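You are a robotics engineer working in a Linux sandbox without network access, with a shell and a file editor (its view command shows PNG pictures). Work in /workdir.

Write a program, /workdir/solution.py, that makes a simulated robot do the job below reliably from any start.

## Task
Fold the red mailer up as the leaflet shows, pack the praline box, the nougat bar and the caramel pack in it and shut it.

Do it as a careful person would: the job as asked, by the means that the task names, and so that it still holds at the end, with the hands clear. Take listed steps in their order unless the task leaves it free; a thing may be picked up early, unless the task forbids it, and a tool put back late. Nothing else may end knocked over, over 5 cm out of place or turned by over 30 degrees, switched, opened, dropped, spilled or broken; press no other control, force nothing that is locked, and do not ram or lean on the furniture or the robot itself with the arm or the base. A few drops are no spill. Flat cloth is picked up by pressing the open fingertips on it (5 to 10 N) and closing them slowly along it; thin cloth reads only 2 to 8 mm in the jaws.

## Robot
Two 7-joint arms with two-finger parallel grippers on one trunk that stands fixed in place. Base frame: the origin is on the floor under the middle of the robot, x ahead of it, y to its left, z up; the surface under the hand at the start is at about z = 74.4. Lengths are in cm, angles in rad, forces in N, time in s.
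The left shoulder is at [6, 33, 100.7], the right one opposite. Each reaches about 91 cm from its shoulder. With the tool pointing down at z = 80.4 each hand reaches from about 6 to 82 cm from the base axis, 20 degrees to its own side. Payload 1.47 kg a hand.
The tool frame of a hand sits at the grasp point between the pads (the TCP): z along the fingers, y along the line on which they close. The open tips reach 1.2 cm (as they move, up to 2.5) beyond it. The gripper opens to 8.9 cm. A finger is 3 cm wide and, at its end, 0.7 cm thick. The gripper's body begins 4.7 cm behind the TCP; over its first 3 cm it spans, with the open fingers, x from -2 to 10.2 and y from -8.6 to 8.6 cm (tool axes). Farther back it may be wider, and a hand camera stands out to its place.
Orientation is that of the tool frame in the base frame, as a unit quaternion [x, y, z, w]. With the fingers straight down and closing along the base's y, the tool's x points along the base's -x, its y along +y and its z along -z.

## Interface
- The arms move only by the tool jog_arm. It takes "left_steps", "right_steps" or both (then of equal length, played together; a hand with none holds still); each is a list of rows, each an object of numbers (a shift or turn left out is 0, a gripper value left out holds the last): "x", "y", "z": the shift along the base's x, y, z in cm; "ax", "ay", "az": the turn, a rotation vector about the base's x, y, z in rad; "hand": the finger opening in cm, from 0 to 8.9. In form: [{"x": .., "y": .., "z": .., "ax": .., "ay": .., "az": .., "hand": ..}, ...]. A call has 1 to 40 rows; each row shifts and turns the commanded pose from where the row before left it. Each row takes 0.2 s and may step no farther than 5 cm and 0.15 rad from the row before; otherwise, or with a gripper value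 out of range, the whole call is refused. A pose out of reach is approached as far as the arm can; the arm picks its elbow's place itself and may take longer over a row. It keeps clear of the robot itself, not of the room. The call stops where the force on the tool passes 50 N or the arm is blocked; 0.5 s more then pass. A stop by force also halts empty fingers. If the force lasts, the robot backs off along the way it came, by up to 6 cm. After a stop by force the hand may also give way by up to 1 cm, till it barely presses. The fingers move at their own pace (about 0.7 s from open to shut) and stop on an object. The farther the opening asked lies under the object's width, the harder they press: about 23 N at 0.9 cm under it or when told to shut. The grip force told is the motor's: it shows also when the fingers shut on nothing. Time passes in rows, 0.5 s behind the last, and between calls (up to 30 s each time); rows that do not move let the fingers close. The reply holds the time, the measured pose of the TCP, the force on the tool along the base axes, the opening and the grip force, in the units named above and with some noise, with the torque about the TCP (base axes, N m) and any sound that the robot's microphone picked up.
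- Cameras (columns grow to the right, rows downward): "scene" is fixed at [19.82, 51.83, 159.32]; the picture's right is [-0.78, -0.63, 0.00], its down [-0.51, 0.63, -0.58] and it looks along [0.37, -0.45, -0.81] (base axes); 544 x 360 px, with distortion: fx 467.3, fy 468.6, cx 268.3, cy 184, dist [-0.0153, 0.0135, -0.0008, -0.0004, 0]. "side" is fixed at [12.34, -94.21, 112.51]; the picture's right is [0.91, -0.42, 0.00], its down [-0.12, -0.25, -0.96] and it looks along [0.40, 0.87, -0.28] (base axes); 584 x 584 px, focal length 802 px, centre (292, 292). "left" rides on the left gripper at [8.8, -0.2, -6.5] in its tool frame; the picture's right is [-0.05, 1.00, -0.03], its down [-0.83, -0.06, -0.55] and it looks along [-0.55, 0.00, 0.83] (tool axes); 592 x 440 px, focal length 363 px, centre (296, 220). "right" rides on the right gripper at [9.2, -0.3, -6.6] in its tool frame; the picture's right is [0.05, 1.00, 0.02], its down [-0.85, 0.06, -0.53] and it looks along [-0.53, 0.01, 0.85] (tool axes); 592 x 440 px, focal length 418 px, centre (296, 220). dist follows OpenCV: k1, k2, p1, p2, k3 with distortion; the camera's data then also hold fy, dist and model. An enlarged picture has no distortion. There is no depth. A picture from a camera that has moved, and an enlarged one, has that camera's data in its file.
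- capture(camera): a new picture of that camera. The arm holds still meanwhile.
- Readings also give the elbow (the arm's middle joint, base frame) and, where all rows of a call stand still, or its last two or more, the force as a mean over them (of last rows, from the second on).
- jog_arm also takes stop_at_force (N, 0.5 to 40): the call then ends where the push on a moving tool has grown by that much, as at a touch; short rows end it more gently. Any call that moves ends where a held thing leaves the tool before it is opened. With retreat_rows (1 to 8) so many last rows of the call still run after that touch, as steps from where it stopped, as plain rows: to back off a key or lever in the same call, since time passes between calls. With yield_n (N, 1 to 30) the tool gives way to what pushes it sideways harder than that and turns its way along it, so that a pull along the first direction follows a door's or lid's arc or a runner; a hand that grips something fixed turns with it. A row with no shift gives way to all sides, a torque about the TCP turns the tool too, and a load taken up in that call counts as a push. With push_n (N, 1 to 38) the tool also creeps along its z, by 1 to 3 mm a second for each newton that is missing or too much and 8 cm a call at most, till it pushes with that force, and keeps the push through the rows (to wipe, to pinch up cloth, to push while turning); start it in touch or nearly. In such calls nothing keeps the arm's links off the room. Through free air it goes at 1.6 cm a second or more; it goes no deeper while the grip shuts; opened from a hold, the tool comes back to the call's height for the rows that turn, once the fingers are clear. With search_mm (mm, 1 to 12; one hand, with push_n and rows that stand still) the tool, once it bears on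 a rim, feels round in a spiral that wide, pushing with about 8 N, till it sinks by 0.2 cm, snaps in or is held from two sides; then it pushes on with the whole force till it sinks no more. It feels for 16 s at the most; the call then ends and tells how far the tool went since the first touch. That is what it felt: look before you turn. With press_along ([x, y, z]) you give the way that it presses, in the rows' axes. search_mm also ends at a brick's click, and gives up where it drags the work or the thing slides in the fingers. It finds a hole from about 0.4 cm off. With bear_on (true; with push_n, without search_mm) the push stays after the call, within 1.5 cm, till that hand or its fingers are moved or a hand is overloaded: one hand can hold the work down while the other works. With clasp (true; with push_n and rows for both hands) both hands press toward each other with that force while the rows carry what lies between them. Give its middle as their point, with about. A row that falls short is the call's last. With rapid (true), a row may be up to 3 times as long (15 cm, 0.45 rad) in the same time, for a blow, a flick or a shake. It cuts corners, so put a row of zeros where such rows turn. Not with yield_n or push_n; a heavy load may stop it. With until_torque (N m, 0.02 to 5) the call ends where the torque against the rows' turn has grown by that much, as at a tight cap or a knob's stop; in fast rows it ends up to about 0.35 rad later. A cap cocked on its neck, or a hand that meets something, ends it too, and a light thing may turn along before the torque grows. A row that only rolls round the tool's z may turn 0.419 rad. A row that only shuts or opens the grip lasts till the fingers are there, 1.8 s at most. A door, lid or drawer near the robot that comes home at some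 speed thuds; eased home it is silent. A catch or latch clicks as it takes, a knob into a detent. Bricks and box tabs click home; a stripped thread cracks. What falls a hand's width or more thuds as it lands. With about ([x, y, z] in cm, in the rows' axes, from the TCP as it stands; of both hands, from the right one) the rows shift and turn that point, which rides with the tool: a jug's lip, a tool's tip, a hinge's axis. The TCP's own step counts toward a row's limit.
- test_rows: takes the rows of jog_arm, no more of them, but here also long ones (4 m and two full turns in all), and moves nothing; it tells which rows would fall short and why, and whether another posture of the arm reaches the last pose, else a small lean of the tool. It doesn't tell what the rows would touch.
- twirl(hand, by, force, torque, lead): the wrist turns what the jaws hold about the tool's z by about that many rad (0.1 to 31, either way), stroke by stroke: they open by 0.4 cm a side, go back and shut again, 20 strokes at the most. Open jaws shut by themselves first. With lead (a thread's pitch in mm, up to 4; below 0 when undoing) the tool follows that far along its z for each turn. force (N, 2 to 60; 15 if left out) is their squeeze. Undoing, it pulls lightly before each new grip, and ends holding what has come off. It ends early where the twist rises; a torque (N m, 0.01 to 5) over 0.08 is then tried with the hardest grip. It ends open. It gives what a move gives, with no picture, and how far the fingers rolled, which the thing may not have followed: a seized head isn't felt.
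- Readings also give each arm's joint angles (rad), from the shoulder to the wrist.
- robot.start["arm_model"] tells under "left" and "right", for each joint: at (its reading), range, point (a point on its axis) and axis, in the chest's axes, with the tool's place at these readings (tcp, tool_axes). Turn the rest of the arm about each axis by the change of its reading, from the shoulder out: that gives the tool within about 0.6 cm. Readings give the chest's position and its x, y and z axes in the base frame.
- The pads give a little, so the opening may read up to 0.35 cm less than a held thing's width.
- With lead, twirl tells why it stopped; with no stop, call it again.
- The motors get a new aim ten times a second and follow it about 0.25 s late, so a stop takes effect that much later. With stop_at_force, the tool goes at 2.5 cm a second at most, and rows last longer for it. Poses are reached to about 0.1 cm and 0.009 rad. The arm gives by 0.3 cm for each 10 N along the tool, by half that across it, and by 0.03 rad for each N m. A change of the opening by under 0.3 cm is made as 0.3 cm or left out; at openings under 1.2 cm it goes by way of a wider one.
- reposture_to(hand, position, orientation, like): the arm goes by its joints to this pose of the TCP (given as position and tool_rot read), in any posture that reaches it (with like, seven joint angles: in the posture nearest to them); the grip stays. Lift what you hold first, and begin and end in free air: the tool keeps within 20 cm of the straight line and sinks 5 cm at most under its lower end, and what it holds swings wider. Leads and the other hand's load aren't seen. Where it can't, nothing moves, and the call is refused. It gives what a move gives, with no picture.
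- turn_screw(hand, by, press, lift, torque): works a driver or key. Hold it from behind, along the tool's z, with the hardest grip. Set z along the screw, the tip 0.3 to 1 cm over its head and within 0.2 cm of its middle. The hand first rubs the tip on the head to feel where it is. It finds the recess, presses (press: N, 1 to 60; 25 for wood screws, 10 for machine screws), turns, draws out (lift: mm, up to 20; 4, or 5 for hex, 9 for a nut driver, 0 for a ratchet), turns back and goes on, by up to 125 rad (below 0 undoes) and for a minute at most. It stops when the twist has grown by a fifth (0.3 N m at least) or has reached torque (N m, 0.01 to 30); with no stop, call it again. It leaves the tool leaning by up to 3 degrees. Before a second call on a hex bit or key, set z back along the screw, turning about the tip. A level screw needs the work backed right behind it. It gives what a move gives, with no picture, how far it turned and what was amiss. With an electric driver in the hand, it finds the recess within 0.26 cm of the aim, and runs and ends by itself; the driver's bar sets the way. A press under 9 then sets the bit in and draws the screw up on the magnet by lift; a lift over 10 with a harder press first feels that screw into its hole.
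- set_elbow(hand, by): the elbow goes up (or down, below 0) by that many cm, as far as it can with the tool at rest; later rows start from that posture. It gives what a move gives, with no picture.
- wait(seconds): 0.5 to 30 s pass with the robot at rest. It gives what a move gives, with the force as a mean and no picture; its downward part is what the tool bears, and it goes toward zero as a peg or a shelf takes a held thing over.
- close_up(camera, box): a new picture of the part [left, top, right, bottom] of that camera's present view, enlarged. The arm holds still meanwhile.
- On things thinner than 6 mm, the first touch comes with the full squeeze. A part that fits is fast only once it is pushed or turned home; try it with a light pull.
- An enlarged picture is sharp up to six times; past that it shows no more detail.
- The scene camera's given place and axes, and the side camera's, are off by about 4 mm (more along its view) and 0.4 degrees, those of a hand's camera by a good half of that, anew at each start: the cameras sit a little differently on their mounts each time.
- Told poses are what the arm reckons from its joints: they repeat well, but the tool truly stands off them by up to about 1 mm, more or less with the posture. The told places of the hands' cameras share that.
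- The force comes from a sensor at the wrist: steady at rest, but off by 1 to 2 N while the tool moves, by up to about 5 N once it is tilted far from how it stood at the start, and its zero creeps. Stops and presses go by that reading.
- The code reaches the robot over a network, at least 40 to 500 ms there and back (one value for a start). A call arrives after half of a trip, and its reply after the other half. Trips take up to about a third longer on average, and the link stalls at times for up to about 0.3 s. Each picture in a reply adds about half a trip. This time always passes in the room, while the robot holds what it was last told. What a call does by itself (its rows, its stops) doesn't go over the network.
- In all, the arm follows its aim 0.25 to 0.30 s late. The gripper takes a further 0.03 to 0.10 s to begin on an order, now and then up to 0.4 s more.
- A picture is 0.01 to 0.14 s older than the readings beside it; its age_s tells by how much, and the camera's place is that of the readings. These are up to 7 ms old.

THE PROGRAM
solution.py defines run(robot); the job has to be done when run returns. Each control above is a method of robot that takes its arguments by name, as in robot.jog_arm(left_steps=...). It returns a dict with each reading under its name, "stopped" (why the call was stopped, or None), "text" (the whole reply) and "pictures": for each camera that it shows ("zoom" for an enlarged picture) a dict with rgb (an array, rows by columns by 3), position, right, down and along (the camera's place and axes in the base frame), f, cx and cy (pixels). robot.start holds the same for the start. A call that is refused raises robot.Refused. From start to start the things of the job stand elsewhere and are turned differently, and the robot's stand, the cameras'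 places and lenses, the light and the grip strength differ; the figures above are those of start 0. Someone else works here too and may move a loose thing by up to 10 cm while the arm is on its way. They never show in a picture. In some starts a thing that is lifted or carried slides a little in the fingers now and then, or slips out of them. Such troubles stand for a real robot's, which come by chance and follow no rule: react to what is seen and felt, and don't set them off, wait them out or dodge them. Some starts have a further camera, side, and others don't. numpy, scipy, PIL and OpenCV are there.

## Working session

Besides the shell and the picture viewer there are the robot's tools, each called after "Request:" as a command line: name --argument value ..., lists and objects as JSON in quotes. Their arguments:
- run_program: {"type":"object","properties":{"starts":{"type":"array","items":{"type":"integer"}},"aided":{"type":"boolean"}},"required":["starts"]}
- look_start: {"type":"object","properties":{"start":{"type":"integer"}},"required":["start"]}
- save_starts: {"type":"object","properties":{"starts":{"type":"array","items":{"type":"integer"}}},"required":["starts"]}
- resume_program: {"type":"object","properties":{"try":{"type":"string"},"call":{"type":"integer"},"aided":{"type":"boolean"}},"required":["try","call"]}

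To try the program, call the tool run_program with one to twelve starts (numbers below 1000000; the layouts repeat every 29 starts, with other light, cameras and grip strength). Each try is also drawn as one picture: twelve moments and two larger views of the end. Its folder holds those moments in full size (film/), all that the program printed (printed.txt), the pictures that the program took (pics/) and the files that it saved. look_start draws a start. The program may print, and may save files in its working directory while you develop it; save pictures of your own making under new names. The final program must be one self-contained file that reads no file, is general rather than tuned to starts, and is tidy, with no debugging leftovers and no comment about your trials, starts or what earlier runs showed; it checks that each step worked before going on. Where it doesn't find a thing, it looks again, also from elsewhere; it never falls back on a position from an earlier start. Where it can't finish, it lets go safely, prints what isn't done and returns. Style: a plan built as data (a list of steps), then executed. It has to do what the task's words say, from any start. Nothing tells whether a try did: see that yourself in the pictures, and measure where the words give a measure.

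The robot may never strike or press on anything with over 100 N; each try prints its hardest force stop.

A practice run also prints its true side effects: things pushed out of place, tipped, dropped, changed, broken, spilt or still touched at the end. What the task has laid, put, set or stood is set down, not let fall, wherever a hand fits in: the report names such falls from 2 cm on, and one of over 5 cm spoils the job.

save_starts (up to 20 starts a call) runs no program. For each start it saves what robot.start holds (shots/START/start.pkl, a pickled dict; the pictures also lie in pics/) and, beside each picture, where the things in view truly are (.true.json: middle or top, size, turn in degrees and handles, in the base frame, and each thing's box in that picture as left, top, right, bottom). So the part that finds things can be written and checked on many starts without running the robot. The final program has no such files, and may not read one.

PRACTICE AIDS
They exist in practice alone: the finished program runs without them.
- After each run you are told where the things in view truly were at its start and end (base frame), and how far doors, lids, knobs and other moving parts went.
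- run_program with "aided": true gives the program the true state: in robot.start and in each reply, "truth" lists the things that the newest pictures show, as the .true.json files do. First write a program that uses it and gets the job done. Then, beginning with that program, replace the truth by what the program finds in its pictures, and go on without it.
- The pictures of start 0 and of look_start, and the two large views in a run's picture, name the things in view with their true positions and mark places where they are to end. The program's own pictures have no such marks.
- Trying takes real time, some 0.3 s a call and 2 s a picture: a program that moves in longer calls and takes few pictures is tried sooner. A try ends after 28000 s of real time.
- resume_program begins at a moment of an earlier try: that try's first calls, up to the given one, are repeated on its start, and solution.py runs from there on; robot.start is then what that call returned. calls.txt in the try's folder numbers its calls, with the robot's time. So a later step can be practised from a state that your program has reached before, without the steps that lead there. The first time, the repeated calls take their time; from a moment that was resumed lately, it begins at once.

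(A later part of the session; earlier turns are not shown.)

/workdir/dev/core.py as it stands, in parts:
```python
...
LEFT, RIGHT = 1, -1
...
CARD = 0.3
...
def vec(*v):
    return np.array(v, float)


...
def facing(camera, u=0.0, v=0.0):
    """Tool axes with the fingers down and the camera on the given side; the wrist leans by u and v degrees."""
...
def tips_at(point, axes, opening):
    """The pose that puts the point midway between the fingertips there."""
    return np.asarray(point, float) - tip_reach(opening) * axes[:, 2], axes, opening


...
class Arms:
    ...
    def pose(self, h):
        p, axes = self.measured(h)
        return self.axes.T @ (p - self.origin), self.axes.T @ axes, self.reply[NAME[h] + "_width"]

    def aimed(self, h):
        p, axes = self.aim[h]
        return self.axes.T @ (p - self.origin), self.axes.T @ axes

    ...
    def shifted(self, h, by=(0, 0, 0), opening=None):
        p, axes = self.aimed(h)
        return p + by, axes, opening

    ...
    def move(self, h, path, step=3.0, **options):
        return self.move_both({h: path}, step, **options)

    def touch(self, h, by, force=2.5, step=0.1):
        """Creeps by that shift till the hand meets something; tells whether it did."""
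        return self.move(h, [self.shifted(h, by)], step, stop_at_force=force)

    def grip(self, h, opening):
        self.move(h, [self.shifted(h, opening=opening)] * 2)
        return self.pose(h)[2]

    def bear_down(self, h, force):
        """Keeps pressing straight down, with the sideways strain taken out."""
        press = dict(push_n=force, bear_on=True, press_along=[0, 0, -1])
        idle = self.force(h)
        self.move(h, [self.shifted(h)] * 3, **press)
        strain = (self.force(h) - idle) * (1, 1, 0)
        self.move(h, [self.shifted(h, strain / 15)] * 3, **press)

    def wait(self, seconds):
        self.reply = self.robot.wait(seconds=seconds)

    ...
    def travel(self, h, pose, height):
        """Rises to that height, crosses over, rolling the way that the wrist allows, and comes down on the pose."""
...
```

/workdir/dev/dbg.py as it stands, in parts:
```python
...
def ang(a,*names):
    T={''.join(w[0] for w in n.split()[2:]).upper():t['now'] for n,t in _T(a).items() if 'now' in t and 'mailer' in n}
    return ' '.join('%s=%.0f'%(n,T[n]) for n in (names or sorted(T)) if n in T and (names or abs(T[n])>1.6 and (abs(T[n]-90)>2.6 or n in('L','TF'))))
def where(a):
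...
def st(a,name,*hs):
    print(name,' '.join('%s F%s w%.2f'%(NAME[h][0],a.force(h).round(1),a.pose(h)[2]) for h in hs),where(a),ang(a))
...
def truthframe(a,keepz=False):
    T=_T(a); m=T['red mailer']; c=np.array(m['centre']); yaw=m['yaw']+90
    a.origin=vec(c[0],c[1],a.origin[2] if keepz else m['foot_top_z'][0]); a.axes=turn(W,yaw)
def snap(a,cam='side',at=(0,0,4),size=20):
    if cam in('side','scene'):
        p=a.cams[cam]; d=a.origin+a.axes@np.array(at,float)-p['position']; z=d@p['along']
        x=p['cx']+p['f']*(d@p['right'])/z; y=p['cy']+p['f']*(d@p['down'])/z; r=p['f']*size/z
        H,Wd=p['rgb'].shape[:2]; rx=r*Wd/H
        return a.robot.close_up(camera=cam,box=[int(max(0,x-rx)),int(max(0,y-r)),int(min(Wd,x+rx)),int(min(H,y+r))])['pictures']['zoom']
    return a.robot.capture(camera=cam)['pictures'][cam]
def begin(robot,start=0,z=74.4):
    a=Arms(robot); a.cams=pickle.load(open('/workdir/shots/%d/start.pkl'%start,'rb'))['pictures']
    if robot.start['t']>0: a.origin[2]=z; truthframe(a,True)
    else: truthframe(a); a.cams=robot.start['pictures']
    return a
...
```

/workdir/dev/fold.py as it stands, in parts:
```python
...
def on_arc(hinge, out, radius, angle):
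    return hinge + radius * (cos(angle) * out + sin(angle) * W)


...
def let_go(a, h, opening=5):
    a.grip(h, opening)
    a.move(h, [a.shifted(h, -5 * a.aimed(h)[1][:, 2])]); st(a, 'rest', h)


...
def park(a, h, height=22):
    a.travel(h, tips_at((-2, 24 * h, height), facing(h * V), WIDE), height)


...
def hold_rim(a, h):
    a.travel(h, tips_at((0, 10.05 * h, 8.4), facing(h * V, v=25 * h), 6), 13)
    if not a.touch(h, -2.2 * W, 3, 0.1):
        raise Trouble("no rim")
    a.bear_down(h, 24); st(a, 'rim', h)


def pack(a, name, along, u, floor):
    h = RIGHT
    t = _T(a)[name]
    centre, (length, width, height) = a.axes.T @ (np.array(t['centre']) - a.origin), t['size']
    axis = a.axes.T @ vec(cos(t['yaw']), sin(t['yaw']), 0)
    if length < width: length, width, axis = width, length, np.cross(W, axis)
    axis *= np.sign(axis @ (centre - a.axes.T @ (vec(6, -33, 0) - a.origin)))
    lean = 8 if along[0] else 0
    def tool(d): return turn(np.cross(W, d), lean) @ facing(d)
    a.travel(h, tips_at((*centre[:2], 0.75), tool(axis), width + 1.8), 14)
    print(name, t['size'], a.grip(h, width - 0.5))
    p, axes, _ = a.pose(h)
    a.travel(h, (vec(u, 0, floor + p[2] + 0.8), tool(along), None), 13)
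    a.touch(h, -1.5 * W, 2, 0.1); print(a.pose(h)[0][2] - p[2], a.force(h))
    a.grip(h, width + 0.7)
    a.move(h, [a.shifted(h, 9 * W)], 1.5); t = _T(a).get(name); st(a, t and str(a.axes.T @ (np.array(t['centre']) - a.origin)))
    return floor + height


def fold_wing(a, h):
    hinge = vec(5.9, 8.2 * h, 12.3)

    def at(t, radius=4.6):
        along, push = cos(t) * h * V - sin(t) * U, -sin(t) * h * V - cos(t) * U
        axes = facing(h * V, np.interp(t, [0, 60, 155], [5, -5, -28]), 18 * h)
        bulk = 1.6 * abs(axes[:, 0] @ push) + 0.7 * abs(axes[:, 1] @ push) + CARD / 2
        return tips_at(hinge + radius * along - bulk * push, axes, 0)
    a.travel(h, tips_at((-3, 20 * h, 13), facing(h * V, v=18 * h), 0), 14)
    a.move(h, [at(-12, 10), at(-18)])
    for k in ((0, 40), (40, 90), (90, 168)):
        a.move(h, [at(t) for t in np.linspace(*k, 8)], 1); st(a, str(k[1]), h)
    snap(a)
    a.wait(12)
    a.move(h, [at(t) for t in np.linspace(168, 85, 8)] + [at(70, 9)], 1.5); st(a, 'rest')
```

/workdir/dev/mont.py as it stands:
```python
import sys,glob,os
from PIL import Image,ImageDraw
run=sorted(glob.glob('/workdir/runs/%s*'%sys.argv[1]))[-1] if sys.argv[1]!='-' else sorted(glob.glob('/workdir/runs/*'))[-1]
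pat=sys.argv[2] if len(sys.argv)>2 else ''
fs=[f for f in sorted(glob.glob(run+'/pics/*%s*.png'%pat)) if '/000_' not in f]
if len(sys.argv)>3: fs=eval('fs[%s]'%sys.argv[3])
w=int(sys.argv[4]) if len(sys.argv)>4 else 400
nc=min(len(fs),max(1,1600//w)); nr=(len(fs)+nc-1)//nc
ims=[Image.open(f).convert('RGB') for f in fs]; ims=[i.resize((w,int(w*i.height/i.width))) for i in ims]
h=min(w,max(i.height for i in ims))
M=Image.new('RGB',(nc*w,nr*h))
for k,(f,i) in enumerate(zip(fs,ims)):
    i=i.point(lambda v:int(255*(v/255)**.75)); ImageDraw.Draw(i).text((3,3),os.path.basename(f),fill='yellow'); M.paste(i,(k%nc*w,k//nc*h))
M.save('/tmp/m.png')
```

View /tmp/m.png

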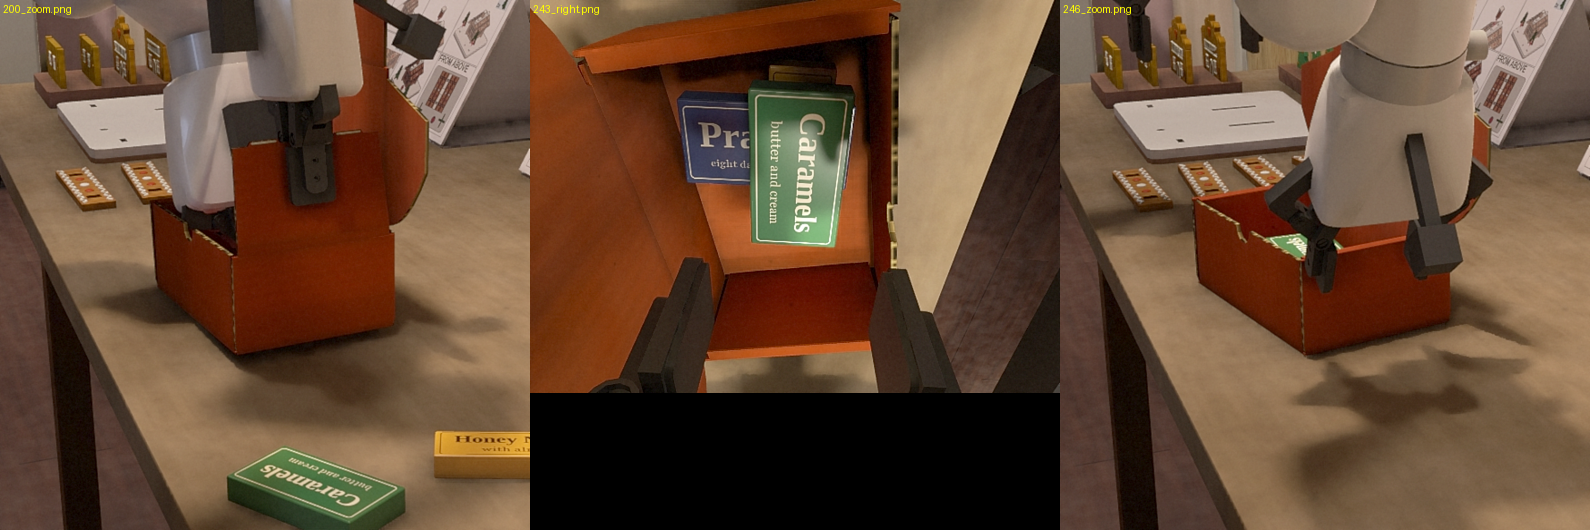

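View /workdir/runs/042_start0/film.png

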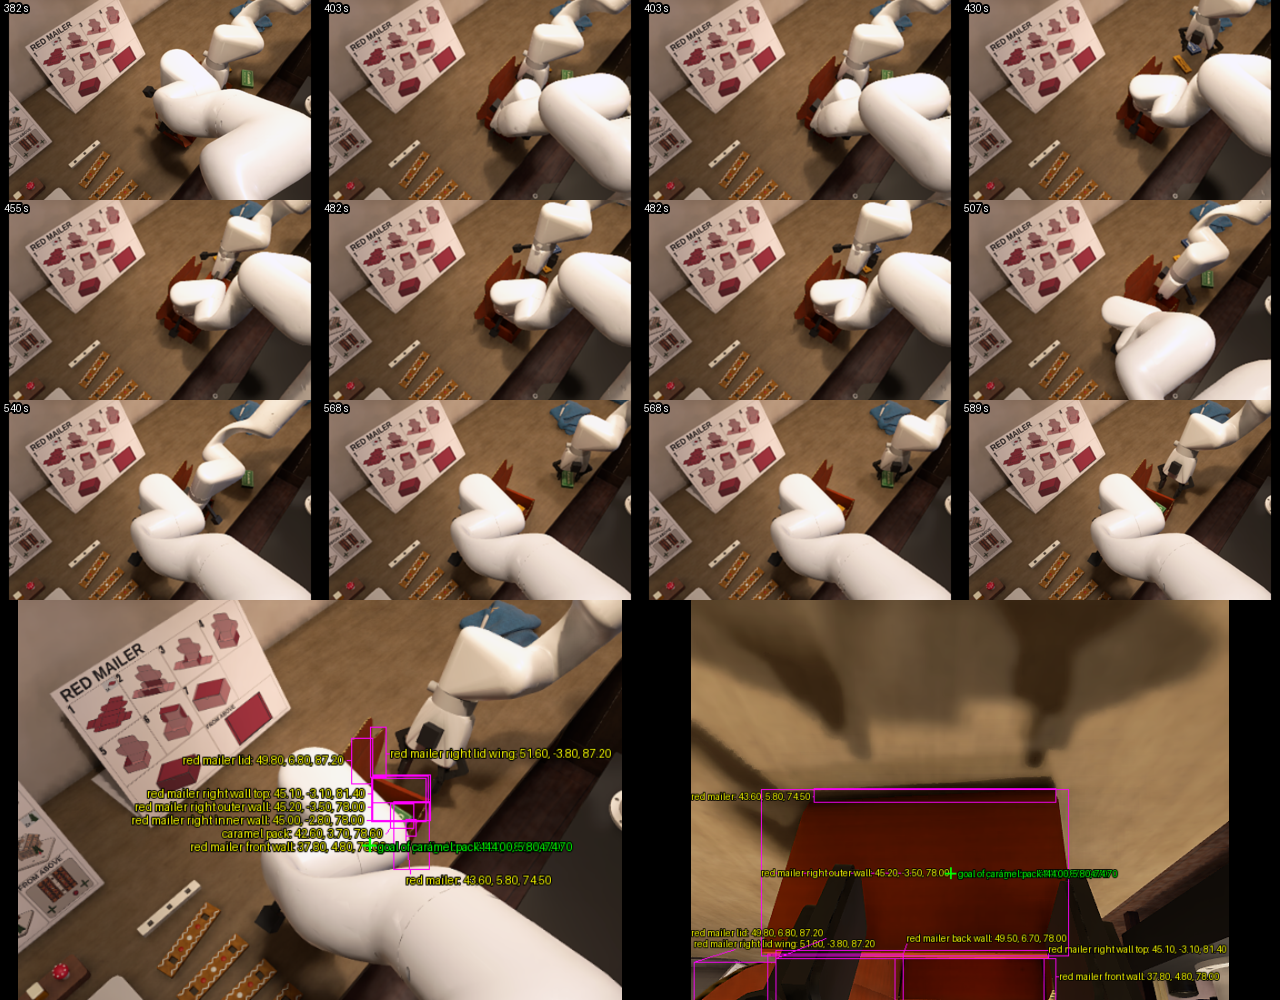

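```bash
cd /workdir; python3 - <<'E'
import re
s=open('dev/fold.py').read()
s=s.replace("""    a.travel(h, tips_at((*centre[:2], 0.75), tool(axis), width + 1.8), 14)""","""    a.move(h, [(vec(-2, -28, 14), a.aimed(h)[1], None)])
    a.travel(h, tips_at((*centre[:2], 0.75), tool(axis), width + 1.8), 14)""")
s=s.replace("""    a.travel(h, (vec(u, 0, floor + p[2] + 0.8), tool(along), None), 13)""","""    a.travel(h, (vec(-2, -28, 11.5), tool(along), None), 7)
    a.travel(h, (vec(u, 0, floor + p[2] + 0.8), tool(along), None), 11.5)""")
s+='''

def shut_lid(a, h):
    """Lays the lid down, bends the tuck over the front wall, lifts it over the rim and lowers it behind the wall."""
    axes = facing(U, v=15 * h)

    def at(lid, tuck, s=3.7):
        t = lid + tuck
        point = on_arc(vec(5.9, -1.5 * h, 7.05), U, 11.45, 90 + lid)
        point = on_arc(on_arc(point, U, s, 90 + t), U, CARD / 2, t)
        return tips_at(point + (1.3 if tuck == 0 else -1.3) * U + 0.15 * W, axes, 0)
    a.travel(h, tips_at((-2, 22 * h, 27), axes, 0), 14)
    a.travel(h, at(-5, 0, 4.5), 29)
    a.move(h, [at(t, 0, 4.5) for t in np.linspace(-5, 45, 10)], 1.5); st(a, '45', h)
    a.move(h, [at(t, 0, np.interp(t, [45, 88], [4.5, 6.2])) for t in np.linspace(45, 88, 10)], 1.5); st(a, '88', h); snap(a)
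    for path in (((89, 2), (88.6, 20), (87.5, 40)), ((85, 58), (82, 68), (78, 76)), ((72, 82), (62, 88), (52, 100)), ((52, 114),), ((60, 112), (68, 109))):
        a.move(h, [at(*k) for k in path], 0.5); st(a, str(path[-1]), h); snap(a)
    a.move(h, [a.shifted(h, -1.5 * U)], 0.5); st(a, 'free', h)
    a.travel(h, tips_at((-5.2, -1.5 * h, 12.5), axes, 0), 16)
    a.touch(h, -6.5 * W, 10, 0.3); st(a, 'pressed %.2f' % a.pose(h)[0][2], h); snap(a)
    a.wait(12)
    a.move(h, [a.shifted(h, 6 * W)], 1); st(a, 'off', h)
'''
open('dev/fold.py','w').write(s)
E
cat > dev/e5.py <<'E'
def run(robot):
    a=begin(robot); h=LEFT
    try:
        z=pack(a,'praline box',-U,0.25,0.3); z=pack(a,'nougat bar',-V,-1.1,z); z=pack(a,'caramel pack',-V,-1.1,z); truthframe(a,True)
        hold_rim(a,RIGHT); fold_wing(a,LEFT)
        hold_rim(a,LEFT); fold_wing(a,RIGHT)
        shut_lid(a,RIGHT)
        park(a,LEFT); park(a,RIGHT); a.wait(20); st(a,'end')
    except Trouble as e: print('TROUBLE',e); st(a,'',LEFT,RIGHT)
    snap(a)
E
dev/mk e5.py
```

```text
(no output)
```

Request:
resume_program --try "042_start0" --call 181 --aided true

```text
start 0: the program ran to its end; ended at 753 s after 75 calls; force stops 0; side effects: none; picture: runs/043_start0/film.png
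truly, at the start (base frame, cm): red mailer middle [42.8, 3.3, 74.5], turned -87.0 degrees; praline box middle [51.5, -40.5, 75.2], turned -27.0 degrees; red mailer inside top [43.2, 3.3, 74.7], turned -87.0 degrees; nougat bar middle [48.7, -27.8, 75.1], turned -26.0 degrees; caramel pack middle [35.9, -27.1, 75.2], turned 119.0 degrees; red mailer front wall middle [33.5, 2.8, 74.5], turned to 0.0 degrees (shut 90.0, open 0.0); red mailer left front ear middle [32.9, 14.4, 74.5], turned to -0.0 degrees (shut 90.0, open 0.0); red mailer left outer wall middle [42.1, 16.1, 74.5], turned to -0.0 degrees (shut 90.0, open 0.0); red mailer back wall middle [52.1, 3.8, 74.5], turned to -0.0 degrees (shut 90.0, open 0.0); red mailer right front ear middle [34.2, -8.8, 74.5], turned to -0.0 degrees (shut 90.0, open 0.0); red mailer right outer wall middle [43.5, -9.5, 74.5], turned to -0.0 degrees (shut 90.0, open 0.0); red mailer left wall top middle [41.9, 19.9, 74.5], turned to 0.0 degrees (shut 90.0, open 0.0); red mailer left back ear middle [51.4, 15.4, 74.5], turned to 0.0 degrees (shut 90.0, open 0.0); red mailer right wall top middle [43.7, -13.3, 74.5], turned to 0.0 degrees (shut 90.0, open 0.0); red mailer right back ear middle [52.6, -7.8, 74.5], turned to 0.0 degrees (shut 90.0, open 0.0); red mailer left inner wall middle [41.7, 23.6, 74.5], turned to 0.0 degrees (shut 90.0, open 0.0)
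truly, at the end (base frame, cm): red mailer middle [45.3, 2.5, 74.5], turned -85.0 degrees; praline box middle [45.9, 2.6, 75.5], turned -175.0 degrees; red mailer inside top [45.7, 2.5, 74.7], turned -85.0 degrees; nougat bar middle [44.2, 2.3, 77.1], turned -85.0 degrees; caramel pack middle [44.0, 2.4, 78.6], turned 95.0 degrees; red mailer right lid wing middle [45.6, -5.7, 82.5], turned to 89.8 degrees (shut 90.0, open 0.0); red mailer left wall top middle [44.5, 11.5, 81.4], turned to 92.2 degrees (shut 90.0, open 0.0); red mailer right wall top middle [46.1, -6.5, 81.4], turned to 88.4 degrees (shut 90.0, open 0.0); red mailer left lid wing middle [44.2, 10.2, 82.5], turned to 99.2 degrees (shut 90.0, open 0.0); red mailer left outer wall middle [44.4, 11.8, 78.0], turned to 89.6 degrees (shut 90.0, open 0.0); red mailer right front ear middle [42.9, -6.8, 77.8], turned to 89.5 degrees (shut 90.0, open 0.0); red mailer tuck flap middle [38.6, 1.9, 88.8], turned to 15.3 degrees (shut 90.0, open 0.0); red mailer left front ear middle [41.3, 11.2, 77.8], turned to 89.9 degrees (shut 90.0, open 0.0); red mailer left inner wall middle [44.5, 11.1, 78.0], turned to 87.2 degrees (shut 90.0, open 0.0); red mailer right outer wall middle [46.1, -6.8, 78.0], turned to 89.6 degrees (shut 90.0, open 0.0); red mailer left back ear middle [47.7, 11.8, 77.8], turned to 89.5 degrees (shut 90.0, open 0.0)
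truly, parts that move: red mailer front wall turns from 90 (shut) to 0 (open) degrees: 0 at the start, 0 to 92.3 on the way, 90.5 at the end; red mailer left front ear turns from 90 (shut) to 0 (open) degrees: -0 at the start, -0 to 91 on the way, 89.9 at the end; red mailer left outer wall turns from 90 (shut) to 0 (open) degrees: -0 at the start, -0 to 90.5 on the way, 89.6 at the end; red mailer back wall turns from 90 (shut) to 0 (open) degrees: -0 at the start, -0 to 91.1 on the way, 90.8 at the end; red mailer right front ear turns from 90 (shut) to 0 (open) degrees: -0 at the start, -0 to 99.2 on the way, 89.5 at the end; red mailer right outer wall turns from 90 (shut) to 0 (open) degrees: -0 at the start, -0 to 90.5 on the way, 89.6 at the end; red mailer left wall top turns from 90 (shut) to 0 (open) degrees: 0 at the start, 0 to 93.1 on the way, 92.2 at the end; red mailer left back ear turns from 90 (shut) to 0 (open) degrees: 0 at the start, 0 to 91 on the way, 89.5 at the end
praline box [9.8, 5.3, 1.7] 5.2
0.3299999999999983 [ 0.71 -0.69 -0.2 ]
[ 0.7  -0.09  1.1 ]  [0.  0.  0.1] 0/0 LIW=86 LWT=93
nougat bar [10.6, 3.3, 1.5] 3.2
1.8500000000000085 [ 0.31 -0.49  0.9 ]
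[-1.   -0.22  2.7 ]  [0.  0.  0.1] 0/0 LIW=86 LWT=93
caramel pack [8.9, 4.8, 1.6] 4.8
3.469999999999999 [ 0.6  -0.09  0.1 ]
[-0.9  -0.02  4.2 ]  [0.4 0.  0.1] 0/0 LIW=86 LWT=93
rim r F[-2.7 -1.5 22.4] w6.40 [ 0.4 -0.2  0.1] 3/0 L=-3 LWT=93 RLW=-3
40 l F[0.4 1.5 0.3] w0.00 [ 0.1 -0.1  0.2] 5/0 LLW=22 LWT=93 RLW=-11
90 l F[0.2 3.  1.2] w0.00 [-0.1 -0.   0.2] 7/0 LIW=86 LWT=93 RLW=-10
168 l F[-2.   0.9  1.1] w0.00 [-0.1 -0.   0.1] 7/0 L=-4 LLW=167 LWT=93
rest  [-0.1 -0.   0.1] 7/0 LIW=86 LLW=100 LWT=93
rim l F[-2.3  1.1 23.1] w6.40 [-0.1 -0.   0.1] 7/0 LIW=86 LLW=100 LWT=93
40 r F[ 1.7 -1.3  1.1] w0.00 [0.4 0.3 0.1] 9/0 L=7 LIW=86 LLW=100 LWT=93 RLW=42
90 r F[ 0.8 -1.9  0.4] w0.00 [0.4 0.3 0.1] 9/0 LIW=86 LLW=100 LWT=93 RLW=85
168 r F[-0.4 -1.3 -0.5] w0.00 [0.4 0.3 0.1] 9/0 L=-4 LIW=86 LLW=100 LWT=93 RLW=151
rest  [0.4 0.3 0.1] 9/0 LIW=86 LLW=100 LWT=93
45 r F[ 1.2 -0.5  0.6] w0.00 [0.4 0.2 0.1] 9/0 L=43 LIW=86 LLW=106 LWT=93 TF=4
88 r F[-0.3 -0.4  1. ] w0.00 [0.4 0.2 0.1] 9/0 L=85 LIW=86 LLW=99 LWT=93 TF=4
(87.5, 40) r F[-3.9 -2.5  7.9] w0.00 [0.4 0.2 0.1] 9/0 L=87 LIW=86 LLW=99 LWT=93 TF=34
(78, 76) r F[-5.7 -2.   3.1] w0.00 [0.9 0.2 0.1] 11/0 L=87 LIW=86 LLW=99 LWT=93 TF=36
(52, 100) r F[ 0.3 -0.8  0.5] w0.00 [0.9 0.1 0.1] 11/0 L=70 LIW=86 LLW=99 LWT=93 TF=19
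(52, 114) r F[ 0.4 -0.7  0.7] w0.00 [0.9 0.1 0.1] 11/0 L=72 LIW=86 LLW=99 LWT=93 TF=19
(68, 109) r F[ 1.1 -0.2  1.1] w0.00 [0.9 0.1 0.1] 11/0 L=87 LIW=86 LLW=99 LWT=93 TF=19
free r F[ 0.3 -0.3  0.7] w0.00 [0.9 0.1 0.1] 11/0 L=85 LIW=86 LLW=99 LWT=93 TF=19
pressed 9.83 r F[ 0.  -0.6  2.1] w0.00 [ 1.4 -1.2  0.1] 6/0 L=88 LIW=87 LLW=99 TF=13
off r F[ 0.2 -0.5  0.2] w0.00 [ 1.4 -1.2  0.1] 6/0 L=61 LIW=87 LLW=99 TF=15
end  [ 1.4 -1.2  0.1] 6/0 LIW=87 LLW=99 TF=15
```

```bash
cd /workdir; python3 dev/mont.py 043 "" ":" 320; tail -75 runs/043_start0/calls.txt | awk '{printf "%s:%s:%s ",$1,$2,substr($4,1,3)}'
```

```text
182:523.9:jog 183:531.5:jog 184:533.7:jog 185:540.7:jog 186:544.2:jog 187:546.9:jog 188:548.3:jog 189:550.3:jog 190:553.1:jog 191:560.6:jog 192:562.0:jog 193:565.2:jog 194:568.6:jog 195:571.7:jog 196:573.1:jog 197:575.1:jog 198:577.9:jog 199:580.5:jog 200:582.1:jog 201:584.3:jog 202:587.7:jog 203:590.5:jog 204:592.5:jog 205:594.5:jog 206:596.6:jog 207:600.8:jog 208:602.7:jog 209:604.1:jog 210:605.9:jog 211:608.1:jog 212:610.8:jog 213:613.2:jog 214:616.8:jog 215:617.0:clo 216:629.9:wai 217:632.9:jog 218:634.5:jog 219:638.8:jog 220:640.2:jog 221:641.5:jog 222:642.5:jog 223:644.5:jog 224:646.7:jog 225:649.4:jog 226:651.8:jog 227:655.1:jog 228:655.4:clo 229:668.3:wai 230:671.3:jog 231:674.9:jog 232:678.1:jog 233:682.7:jog 234:686.3:jog 235:686.6:clo 236:688.9:jog 237:689.1:clo 238:691.2:jog 239:691.5:clo 240:695.0:jog 241:695.2:clo 242:696.6:jog 243:696.8:clo 244:699.3:jog 245:699.6:clo 246:701.1:jog 247:703.3:jog 248:704.3:jog 249:709.0:jog 250:709.3:clo 251:722.1:wai 252:724.9:jog 253:728.0:jog 254:732.1:jog 255:752.9:wai 256:753.1:clo 
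```

View /tmp/m.png

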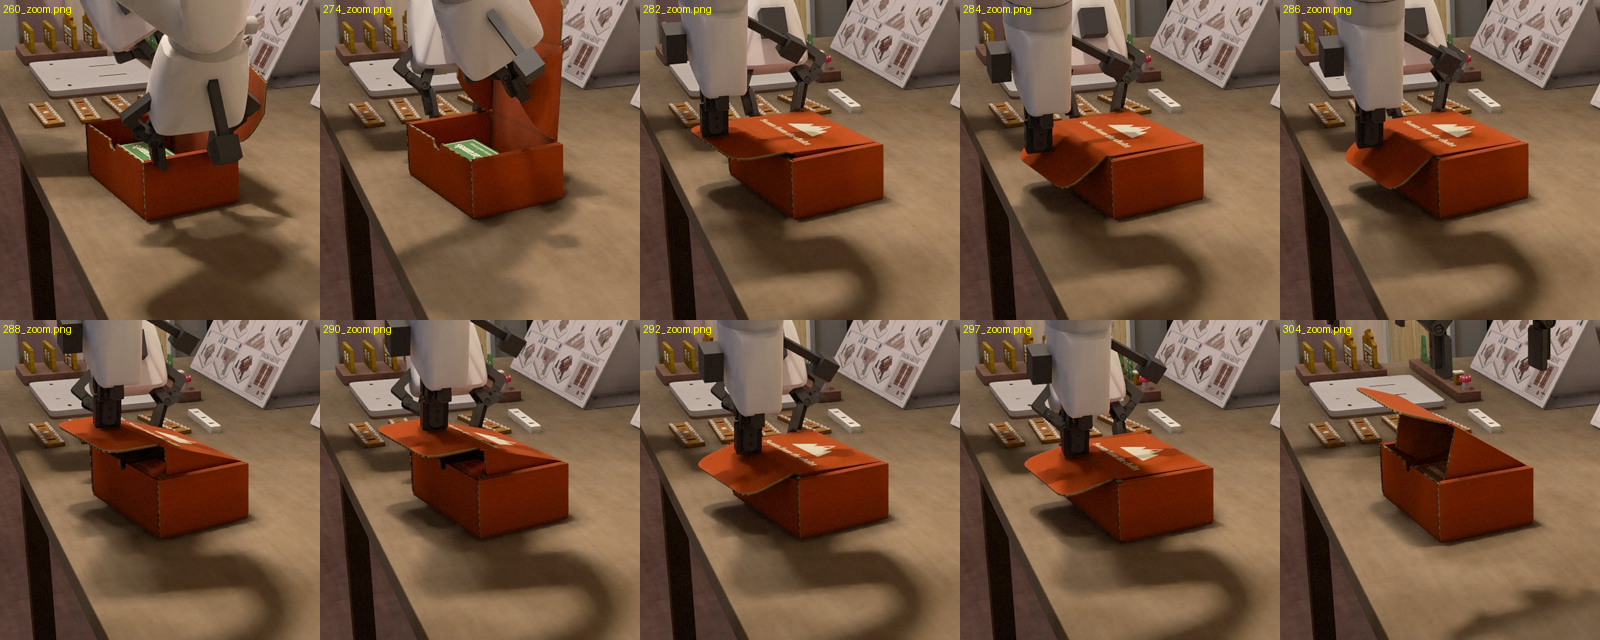

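```bash
cd /workdir; python3 - <<'E'
s=open('dev/fold.py').read()
s=s[:s.index('def shut_lid')]
s+='''def hold_wall(a, h):
    """Pinches a finished side wall, which also squares the box."""
    a.travel(h, tips_at((-3, 22 * h, 12), facing(-U, u=-18), 5), 14)
    a.travel(h, tips_at((-2.6, 8.94 * h, 5.2), facing(-U, u=-18), 4.4), 12)
    a.grip(h, 0); st(a, 'wall', h)


def shut_lid(a, h):
    """Lays the lid down, bends the tuck over the front wall, lifts it over the rim and lowers it behind the wall."""
    axes = facing(U, -6, 15 * h)
    hinge = vec(5.9, 2.8 * h, 7.05)

    def side_at(u, _, z):
        return tips_at((u - 1.4, hinge[1], z), axes, 0)
    a.travel(h, tips_at((-2, 24 * h, 27), axes, 0), 14)
    a.travel(h, side_at(11, 0, 22.5), 29)
    a.move(h, [side_at(*on_arc(hinge + vec(2.8, 0, 0.4), U, r, t)) for r, t in np.linspace((15.5, 85), (17.2, 177), 20)], 1.5); st(a, 'down', h); snap(a)
    for u, z in ((-8.9, 5), (-8.9, 1.4), (-7.4, 1.4), (-7.4, 7.9), (-4.8, 7.9)):
        a.move(h, [side_at(u, 0, z)], 0.5); st(a, str((u, z)), h); snap(a)
    a.touch(h, -1.5 * W, 3, 0.1)
    a.bear_down(h, 15); st(a, 'horn', h)
    b = -h
    tool = facing(b * V, v=25 * b)
    def on_lid(t):
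        return tips_at(on_arc(vec(5.9, 4.5 * b, 7.05), U, 7, 90 + t) + vec(0.7, 0, 0.65), tool, 0)
    a.travel(b, on_lid(35), 16)
    a.move(b, [on_lid(t) for t in np.linspace(35, 66, 8)], 0.5); st(a, 'in', b); snap(a)
    a.move(h, [a.shifted(h, vec(0, 0, 1.2)), a.shifted(h, vec(-3, 0, 3))], 0.5); park(a, h, 16)
    a.move(b, [on_lid(t) for t in np.linspace(66, 86, 8)], 0.5); st(a, 'in', b); snap(a)
    for t in (88, 90, 92, 94):
        a.move(b, [on_lid(t)], 0.5); st(a, str(t), b)
    snap(a)
    a.move(b, [a.shifted(b, 6 * W)], 1); st(a, 'off', b)
'''
open('dev/fold.py','w').write(s)
s=open('dev/dbg.py').read()
s=s.replace("(abs(T[n]-90)>2.6 or n in('L','TF'))","(abs(T[n]-90)>4.6 or n in('L','TF','LLW','RLW'))")
open('dev/dbg.py','w').write(s)
E
cat > dev/e5.py <<'E'
def run(robot):
    a=begin(robot); h=LEFT
    try:
        hold_wall(a,RIGHT); fold_wing(a,LEFT)
        hold_wall(a,LEFT); let_go(a,RIGHT,3); fold_wing(a,RIGHT)
        let_go(a,LEFT,3); park(a,LEFT,14); hold_rim(a,LEFT)
        shut_lid(a,RIGHT)
        park(a,LEFT); a.wait(20); st(a,'end')
    except Trouble as e: print('TROUBLE',e); st(a,'',LEFT,RIGHT)
    snap(a)
E
dev/mk e5.py
```

```text
(no output)
```

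Request:
resume_program --try "043_start0" --call 205 --aided true

```text
start 0: the program ran to its end; ended at 722 s after 36 calls; force stops 1, the hardest at 71 N; side effects: sweets box lid is still touched; picture: runs/044_start0/film.png
truly, at the start (base frame, cm): red mailer middle [42.8, 3.3, 74.5], turned -87.0 degrees; praline box middle [51.5, -40.5, 75.2], turned -27.0 degrees; red mailer inside top [43.2, 3.3, 74.7], turned -87.0 degrees; nougat bar middle [48.7, -27.8, 75.1], turned -26.0 degrees; caramel pack middle [35.9, -27.1, 75.2], turned 119.0 degrees; red mailer front wall middle [33.5, 2.8, 74.5], turned to 0.0 degrees (shut 90.0, open 0.0); red mailer left front ear middle [32.9, 14.4, 74.5], turned to -0.0 degrees (shut 90.0, open 0.0); red mailer left outer wall middle [42.1, 16.1, 74.5], turned to -0.0 degrees (shut 90.0, open 0.0); red mailer back wall middle [52.1, 3.8, 74.5], turned to -0.0 degrees (shut 90.0, open 0.0); red mailer right front ear middle [34.2, -8.8, 74.5], turned to -0.0 degrees (shut 90.0, open 0.0); red mailer right outer wall middle [43.5, -9.5, 74.5], turned to -0.0 degrees (shut 90.0, open 0.0); red mailer left wall top middle [41.9, 19.9, 74.5], turned to 0.0 degrees (shut 90.0, open 0.0); red mailer left back ear middle [51.4, 15.4, 74.5], turned to 0.0 degrees (shut 90.0, open 0.0); red mailer right wall top middle [43.7, -13.3, 74.5], turned to 0.0 degrees (shut 90.0, open 0.0); red mailer right back ear middle [52.6, -7.8, 74.5], turned to 0.0 degrees (shut 90.0, open 0.0); red mailer left inner wall middle [41.7, 23.6, 74.5], turned to 0.0 degrees (shut 90.0, open 0.0)
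truly, at the end (base frame, cm): red mailer middle [36.6, 2.9, 77.3], turned -128.0 degrees; praline box middle [35.7, 3.5, 77.9], turned 144.0 degrees; red mailer inside top [36.8, 2.7, 77.6], turned -128.0 degrees; nougat bar middle [32.8, 5.7, 77.6], turned -129.0 degrees; caramel pack middle [32.8, 6.0, 79.3], turned 52.0 degrees; red mailer lid middle [34.7, 4.3, 90.1], turned to 15.8 degrees (shut 90.0, open 0.0); red mailer left outer wall middle [41.0, 11.3, 80.4], turned to 89.6 degrees (shut 90.0, open 0.0); red mailer left inner wall middle [40.6, 10.8, 80.4], turned to 88.1 degrees (shut 90.0, open 0.0); red mailer left wall top middle [39.5, 12.1, 83.4], turned to 91.3 degrees (shut 90.0, open 0.0); red mailer left back ear middle [43.1, 9.3, 81.8], turned to 89.5 degrees (shut 90.0, open 0.0); red mailer right lid wing middle [27.9, -1.4, 88.3], turned to 79.2 degrees (shut 90.0, open 0.0); red mailer back wall middle [39.3, 0.8, 83.2], turned to 91.1 degrees (shut 90.0, open 0.0); red mailer left lid wing middle [38.4, 12.1, 88.4], turned to 84.8 degrees (shut 90.0, open 0.0); red mailer tuck flap middle [29.6, 8.2, 96.2], turned to 1.1 degrees (shut 90.0, open 0.0); red mailer right wall top middle [28.4, -2.2, 83.3], turned to 94.9 degrees (shut 90.0, open 0.0); red mailer right back ear middle [32.0, -5.0, 81.7], turned to 89.5 degrees (shut 90.0, open 0.0)
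truly, parts that move: red mailer front wall turns from 90 (shut) to 0 (open) degrees: 0 at the start, 0 to 90.8 on the way, 89.4 at the end; red mailer left front ear turns from 90 (shut) to 0 (open) degrees: -0 at the start, -0 to -0 on the way, -0 at the end; red mailer left outer wall turns from 90 (shut) to 0 (open) degrees: -0 at the start, -0 to 90.4 on the way, 89.6 at the end; red mailer back wall turns from 90 (shut) to 0 (open) degrees: -0 at the start, -0 to 91.1 on the way, 91.1 at the end; red mailer right front ear turns from 90 (shut) to 0 (open) degrees: -0 at the start, -0 to 89.6 on the way, 89.5 at the end; red mailer right outer wall turns from 90 (shut) to 0 (open) degrees: -0 at the start, -0 to 89.8 on the way, 89.6 at the end; red mailer left wall top turns from 90 (shut) to 0 (open) degrees: 0 at the start, 0 to 93 on the way, 91.3 at the end; red mailer left back ear turns from 90 (shut) to 0 (open) degrees: 0 at the start, 0 to 90 on the way, 89.5 at the end
wall r F[ 1.  -0.4  0.8] w0.96 [1.1 0.1 0.1] -1/0 
40 l F[1.1 0.9 0.1] w0.00 [0.8 0.2 0.2] 1/0 LLW=27
90 l F[-0.4  1.8  1.4] w0.00 [0.9 0.1 0.1] 0/0 LLW=90
168 l F[-2.4 -0.5  1.7] w0.00 [1.2 0.  0.1] -1/0 L=-5 LLW=145
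rest  [1.2 0.  0.1] -1/0 LLW=77
wall l F[-0.4  2.4  0.4] w0.96 [1.1 0.1 0.1] 0/0 LLW=77
rest r F[ 1.1 -0.9 -0.2] w2.96 [1.1 0.  0.1] 0/0 LLW=77
40 r F[ 2.2 -1.8 -0.7] w0.00 [1.  0.  0.2] -1/0 LLW=77 RLW=38
90 r F[ 1.1 -2.1  0.4] w0.00 [1.1 0.  0.1] 0/0 LLW=77 RLW=88
168 r F[ 0.  -1.6 -0.5] w0.00 [1.2 0.  0.1] 0/0 L=-4 LLW=77 RLW=144
rest  [1.2 0.  0.1] 0/0 LLW=77 RLW=79
rest l F[ 0.3  0.3 -0.2] w2.96 [1.1 0.  0.1] 1/0 LLW=77 RLW=79
rim l F[-4.5  0.5 24.4] w6.33 [1.1 0.  0.1] 1/0 LLW=85 RLW=79
   ! ['stops so far: 1, the hardest at 71 N', 'stopped in row 11 (right hand): the force on the tool passed its limit at 71 N (the readings are from after the stop); the commanded pose is now the measured one']
TROUBLE stopped in row 11 (right hand): the force on the tool passed its limit at 71 N (the readings are from after the stop); the commanded pose is now the measured one
 l F[-1.1  0.8  1.3] w5.96 r F[ 1.2 -1.5  2.5] w0.00 [-7.3 -0.9  2.9] -37/29 L=16 LLW=85 RLW=79 RWT=95
```

```bash
cd /workdir; dev/p; python3 dev/mont.py - "" ":" 266
```

```text
(no output)
```

View /tmp/m.png

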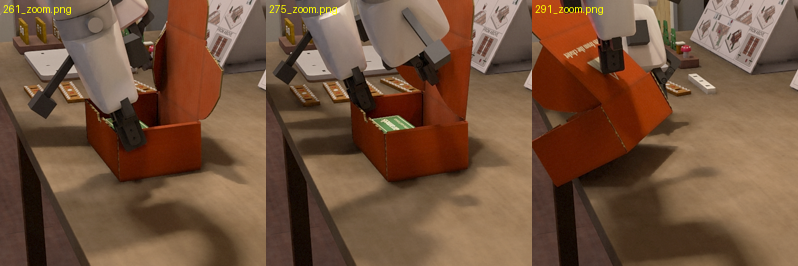

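```bash
cd /workdir; python3 - <<'E'
s=open('dev/core.py').read()
s+='''
    def go_round(self, h, pose, height):
        """Travels by way of a place beside the mailer, where the hand has room to roll."""
        lane = vec(-3, 26 * h, height)
        self.travel(h, (lane, self.aimed(h)[1], None), height)
        self.travel(h, (lane, *pose[1:]), height)
        self.travel(h, pose, height)
'''
open('dev/core.py','w').write(s)
s=open('dev/fold.py').read()
s=s.replace('''    a.travel(h, tips_at((-3, 22 * h, 12), facing(-U, u=-18), 5), 14)
    a.travel(h, tips_at((-2.6, 8.94 * h, 5.2), facing(-U, u=-18), 4.4), 12)''','''    a.go_round(h, tips_at((-2.2, 8.94 * h, 5.2), facing(-U, u=-18), 4.4), 13)''')
s=s.replace('''    a.travel(h, tips_at((-3, 20 * h, 13), facing(h * V, v=18 * h), 0), 14)
    a.move(h, [at(-12, 10), at(-18)])
    for k in ((0, 40), (40, 90), (90, 168)):''','''    a.go_round(h, at(-12, 10), 14)
    a.move(h, [at(-18)])
    for k in ((0, 40), (40, 90), (90, 182)):''')
s=s.replace("[at(t) for t in np.linspace(168, 85, 8)] + [at(70, 9)]","[at(t) for t in np.linspace(182, 85, 8)] + [at(70, 9)]")
s=s.replace('''    a.travel(h, tips_at((-2, 24 * h, 27), axes, 0), 14)
    a.travel(h, side_at(11, 0, 22.5), 29)''','''    a.go_round(h, side_at(11, 0, 22.5), 29)''')
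s=s.replace("(17.2, 177), 20)], 1.5); st(a, 'down', h)","(17.2, 177), 20)], 1.5, stop_at_force=6) and 1/0; st(a, 'down', h)")
open('dev/fold.py','w').write(s)
E
dev/mk e5.py
```

```text
(no output)
```

Request:
resume_program --try "043_start0" --call 205 --aided true

```text
start 0: the program ran to its end; ended at 809 s after 72 calls; force stops 0; side effects: none; picture: runs/045_start0/film.png
truly, at the start (base frame, cm): red mailer middle [42.8, 3.3, 74.5], turned -87.0 degrees; praline box middle [51.5, -40.5, 75.2], turned -27.0 degrees; red mailer inside top [43.2, 3.3, 74.7], turned -87.0 degrees; nougat bar middle [48.7, -27.8, 75.1], turned -26.0 degrees; caramel pack middle [35.9, -27.1, 75.2], turned 119.0 degrees; red mailer front wall middle [33.5, 2.8, 74.5], turned to 0.0 degrees (shut 90.0, open 0.0); red mailer left front ear middle [32.9, 14.4, 74.5], turned to -0.0 degrees (shut 90.0, open 0.0); red mailer left outer wall middle [42.1, 16.1, 74.5], turned to -0.0 degrees (shut 90.0, open 0.0); red mailer back wall middle [52.1, 3.8, 74.5], turned to -0.0 degrees (shut 90.0, open 0.0); red mailer right front ear middle [34.2, -8.8, 74.5], turned to -0.0 degrees (shut 90.0, open 0.0); red mailer right outer wall middle [43.5, -9.5, 74.5], turned to -0.0 degrees (shut 90.0, open 0.0); red mailer left wall top middle [41.9, 19.9, 74.5], turned to 0.0 degrees (shut 90.0, open 0.0); red mailer left back ear middle [51.4, 15.4, 74.5], turned to 0.0 degrees (shut 90.0, open 0.0); red mailer right wall top middle [43.7, -13.3, 74.5], turned to 0.0 degrees (shut 90.0, open 0.0); red mailer right back ear middle [52.6, -7.8, 74.5], turned to 0.0 degrees (shut 90.0, open 0.0); red mailer left inner wall middle [41.7, 23.6, 74.5], turned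 to 0.0 degrees (shut 90.0, open 0.0)
truly, at the end (base frame, cm): red mailer middle [44.5, 3.6, 74.5], turned -89.0 degrees; praline box middle [45.2, 3.6, 75.5], turned -179.0 degrees; caramel pack middle [43.2, 3.6, 78.6], turned 91.0 degrees; red mailer right wall top middle [44.8, -5.4, 81.5], turned to 87.0 degrees (shut 90.0, open 0.0); red mailer right front ear middle [41.5, -5.5, 77.9], turned to 89.5 degrees (shut 90.0, open 0.0); red mailer right outer wall middle [44.8, -5.7, 78.0], turned to 89.6 degrees (shut 90.0, open 0.0); red mailer right inner wall middle [44.8, -5.0, 78.1], turned to 92.4 degrees (shut 90.0, open 0.0); red mailer right lid wing middle [44.9, -4.1, 78.7], turned to 99.4 degrees (shut 90.0, open 0.0); red mailer right back ear middle [48.0, -5.3, 77.8], turned to 89.5 degrees (shut 90.0, open 0.0); red mailer left wall top middle [44.3, 12.7, 81.4], turned to 91.9 degrees (shut 90.0, open 0.0); red mailer left outer wall middle [44.3, 13.0, 78.0], turned to 89.6 degrees (shut 90.0, open 0.0); red mailer left inner wall middle [44.3, 12.3, 78.0], turned to 87.5 degrees (shut 90.0, open 0.0); red mailer left lid wing middle [44.5, 11.3, 78.7], turned to 101.0 degrees (shut 90.0, open 0.0); red mailer lid middle [44.6, 3.6, 81.2], turned to 91.5 degrees (shut 90.0, open 0.0); red mailer front wall middle [38.6, 3.5, 78.0], turned to 89.5 degrees (shut 90.0, open 0.0); red mailer tuck flap middle [38.9, 3.5, 77.9], turned to 88.1 degrees (shut 90.0, open 0.0)
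truly, parts that move: red mailer front wall turns from 90 (shut) to 0 (open) degrees: 0 at the start, 0 to 91.2 on the way, 89.5 at the end; red mailer left front ear turns from 90 (shut) to 0 (open) degrees: -0 at the start, -0 to 90 on the way, 89.6 at the end; red mailer left outer wall turns from 90 (shut) to 0 (open) degrees: -0 at the start, -0 to 90.3 on the way, 89.6 at the end; red mailer back wall turns from 90 (shut) to 0 (open) degrees: -0 at the start, -0 to 91.1 on the way, 90.8 at the end; red mailer right front ear turns from 90 (shut) to 0 (open) degrees: -0 at the start, -0 to 89.5 on the way, 89.5 at the end; red mailer right outer wall turns from 90 (shut) to 0 (open) degrees: -0 at the start, -0 to 89.8 on the way, 89.6 at the end; red mailer left wall top turns from 90 (shut) to 0 (open) degrees: 0 at the start, 0 to 93.2 on the way, 91.9 at the end; red mailer left back ear turns from 90 (shut) to 0 (open) degrees: 0 at the start, 0 to 90 on the way, 89.5 at the end
wall r F[ 0.6 -0.9  0.3] w0.96 [0.  0.  0.1] 0/0 
40 l F[1.  1.6 0.4] w0.00 [-0.2 -0.   0.1] 1/0 L=8 LLW=19
90 l F[-0.2  2.2  1.2] w0.00 [-0.1 -0.   0.1] 0/0 L=6 LLW=88
182 l F[-2.3  1.5  1.4] w0.00 [0.1 0.  0.1] -1/0 L=-4 LLW=169
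rest  [0.  0.  0.1] 0/0 LLW=101
wall l F[-0.3  1.6  0.6] w0.96 [0.  0.  0.1] 0/0 LLW=101
rest r F[ 1.1 -0.8 -0.2] w2.96 [ 0.1 -0.1  0.1] 0/0 LLW=101
40 r F[ 2.8 -1.8 -0.6] w0.00 [-0.1 -0.1  0.2] -1/0 LLW=101 RLW=19
90 r F[ 1.7 -2.2  0.2] w0.00 [0.  0.  0.1] -1/0 LLW=101 RLW=86
182 r F[-0.5 -1.6  0.3] w0.00 [0.2 0.  0.1] 0/0 L=-5 LLW=101 RLW=166
rest  [0.1 0.  0.1] 0/0 LLW=101 RLW=100
rest l F[0.4 0.2 0.4] w2.96 [0.1 0.  0.1] 0/0 LLW=101 RLW=100
rim l F[-3.8  1.2 24. ] w6.24 [0.1 0.  0.1] 0/0 LLW=101 RLW=100
down r F[ 1.2 -0.9  1.1] w0.00 [0.1 0.  0.1] 0/0 L=84 LLW=101 RLW=100 TF=4
(-8.9, 5) r F[ 0.1 -1.1  9.4] w0.00 [0.1 0.  0.1] 0/0 L=87 LLW=101 RLW=99 TF=32
(-8.9, 1.4) r F[-11.   -0.6  20.5] w0.00 [0.1 0.  0.1] 0/0 L=86 LLW=101 RLW=99 TF=60
(-7.4, 1.4) r F[-3.4 -1.1  0.1] w0.00 [ 0.6 -0.1  0.1] 2/0 L=84 LLW=101 RLW=99 TF=70
(-7.4, 7.9) r F[-2.3 -0.7  0.6] w0.00 [ 0.6 -0.1  0.1] 2/0 L=57 LLW=101 RLW=99 TF=75
(-4.8, 7.9) r F[-2.4  0.4  0.5] w0.00 [ 0.6 -0.1  0.1] 2/0 L=48 LLW=101 RLW=99 TF=101
horn r F[-0.7 -1.5 14. ] w0.00 [ 0.6 -0.1  0.1] 2/0 L=51 LLW=101 RLW=99 TF=103
in l F[-0.4 -0.2  2.8] w0.00 [ 0.6 -0.1  0.1] 2/0 L=66 LLW=101 RLW=99 TF=104
in l F[-1.4  0.2  1.7] w0.00 [ 0.6 -0.1  0.1] 3/0 L=87 LLW=101 RLW=99 TF=93
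88 l F[-2.   0.8  2.6] w0.00 [ 0.6 -0.1  0.1] 3/0 L=88 LLW=101 RLW=99 TF=92
90 l F[-1.6  0.5  2.1] w0.00 [ 0.6 -0.1  0.1] 3/0 L=90 LLW=101 RLW=99 TF=89
92 l F[-2.9  0.4  4.8] w0.00 [ 0.6 -0.1  0.1] 2/0 L=92 LLW=101 RLW=99 TF=88
94 l F[-4.5  0.9  8.8] w0.00 [ 0.6 -0.1  0.1] 2/0 L=92 LLW=101 RLW=99 TF=88
off l F[-1.5  0.4  1. ] w0.00 [ 0.6 -0.1  0.1] 2/0 L=92 LLW=101 RLW=99 TF=88
end  [ 0.6 -0.1  0.1] 2/0 L=92 LLW=101 RLW=99
```

```bash
cd /workdir; dev/p; python3 dev/mont.py - "" ":" 266
```

```text
(no output)
```

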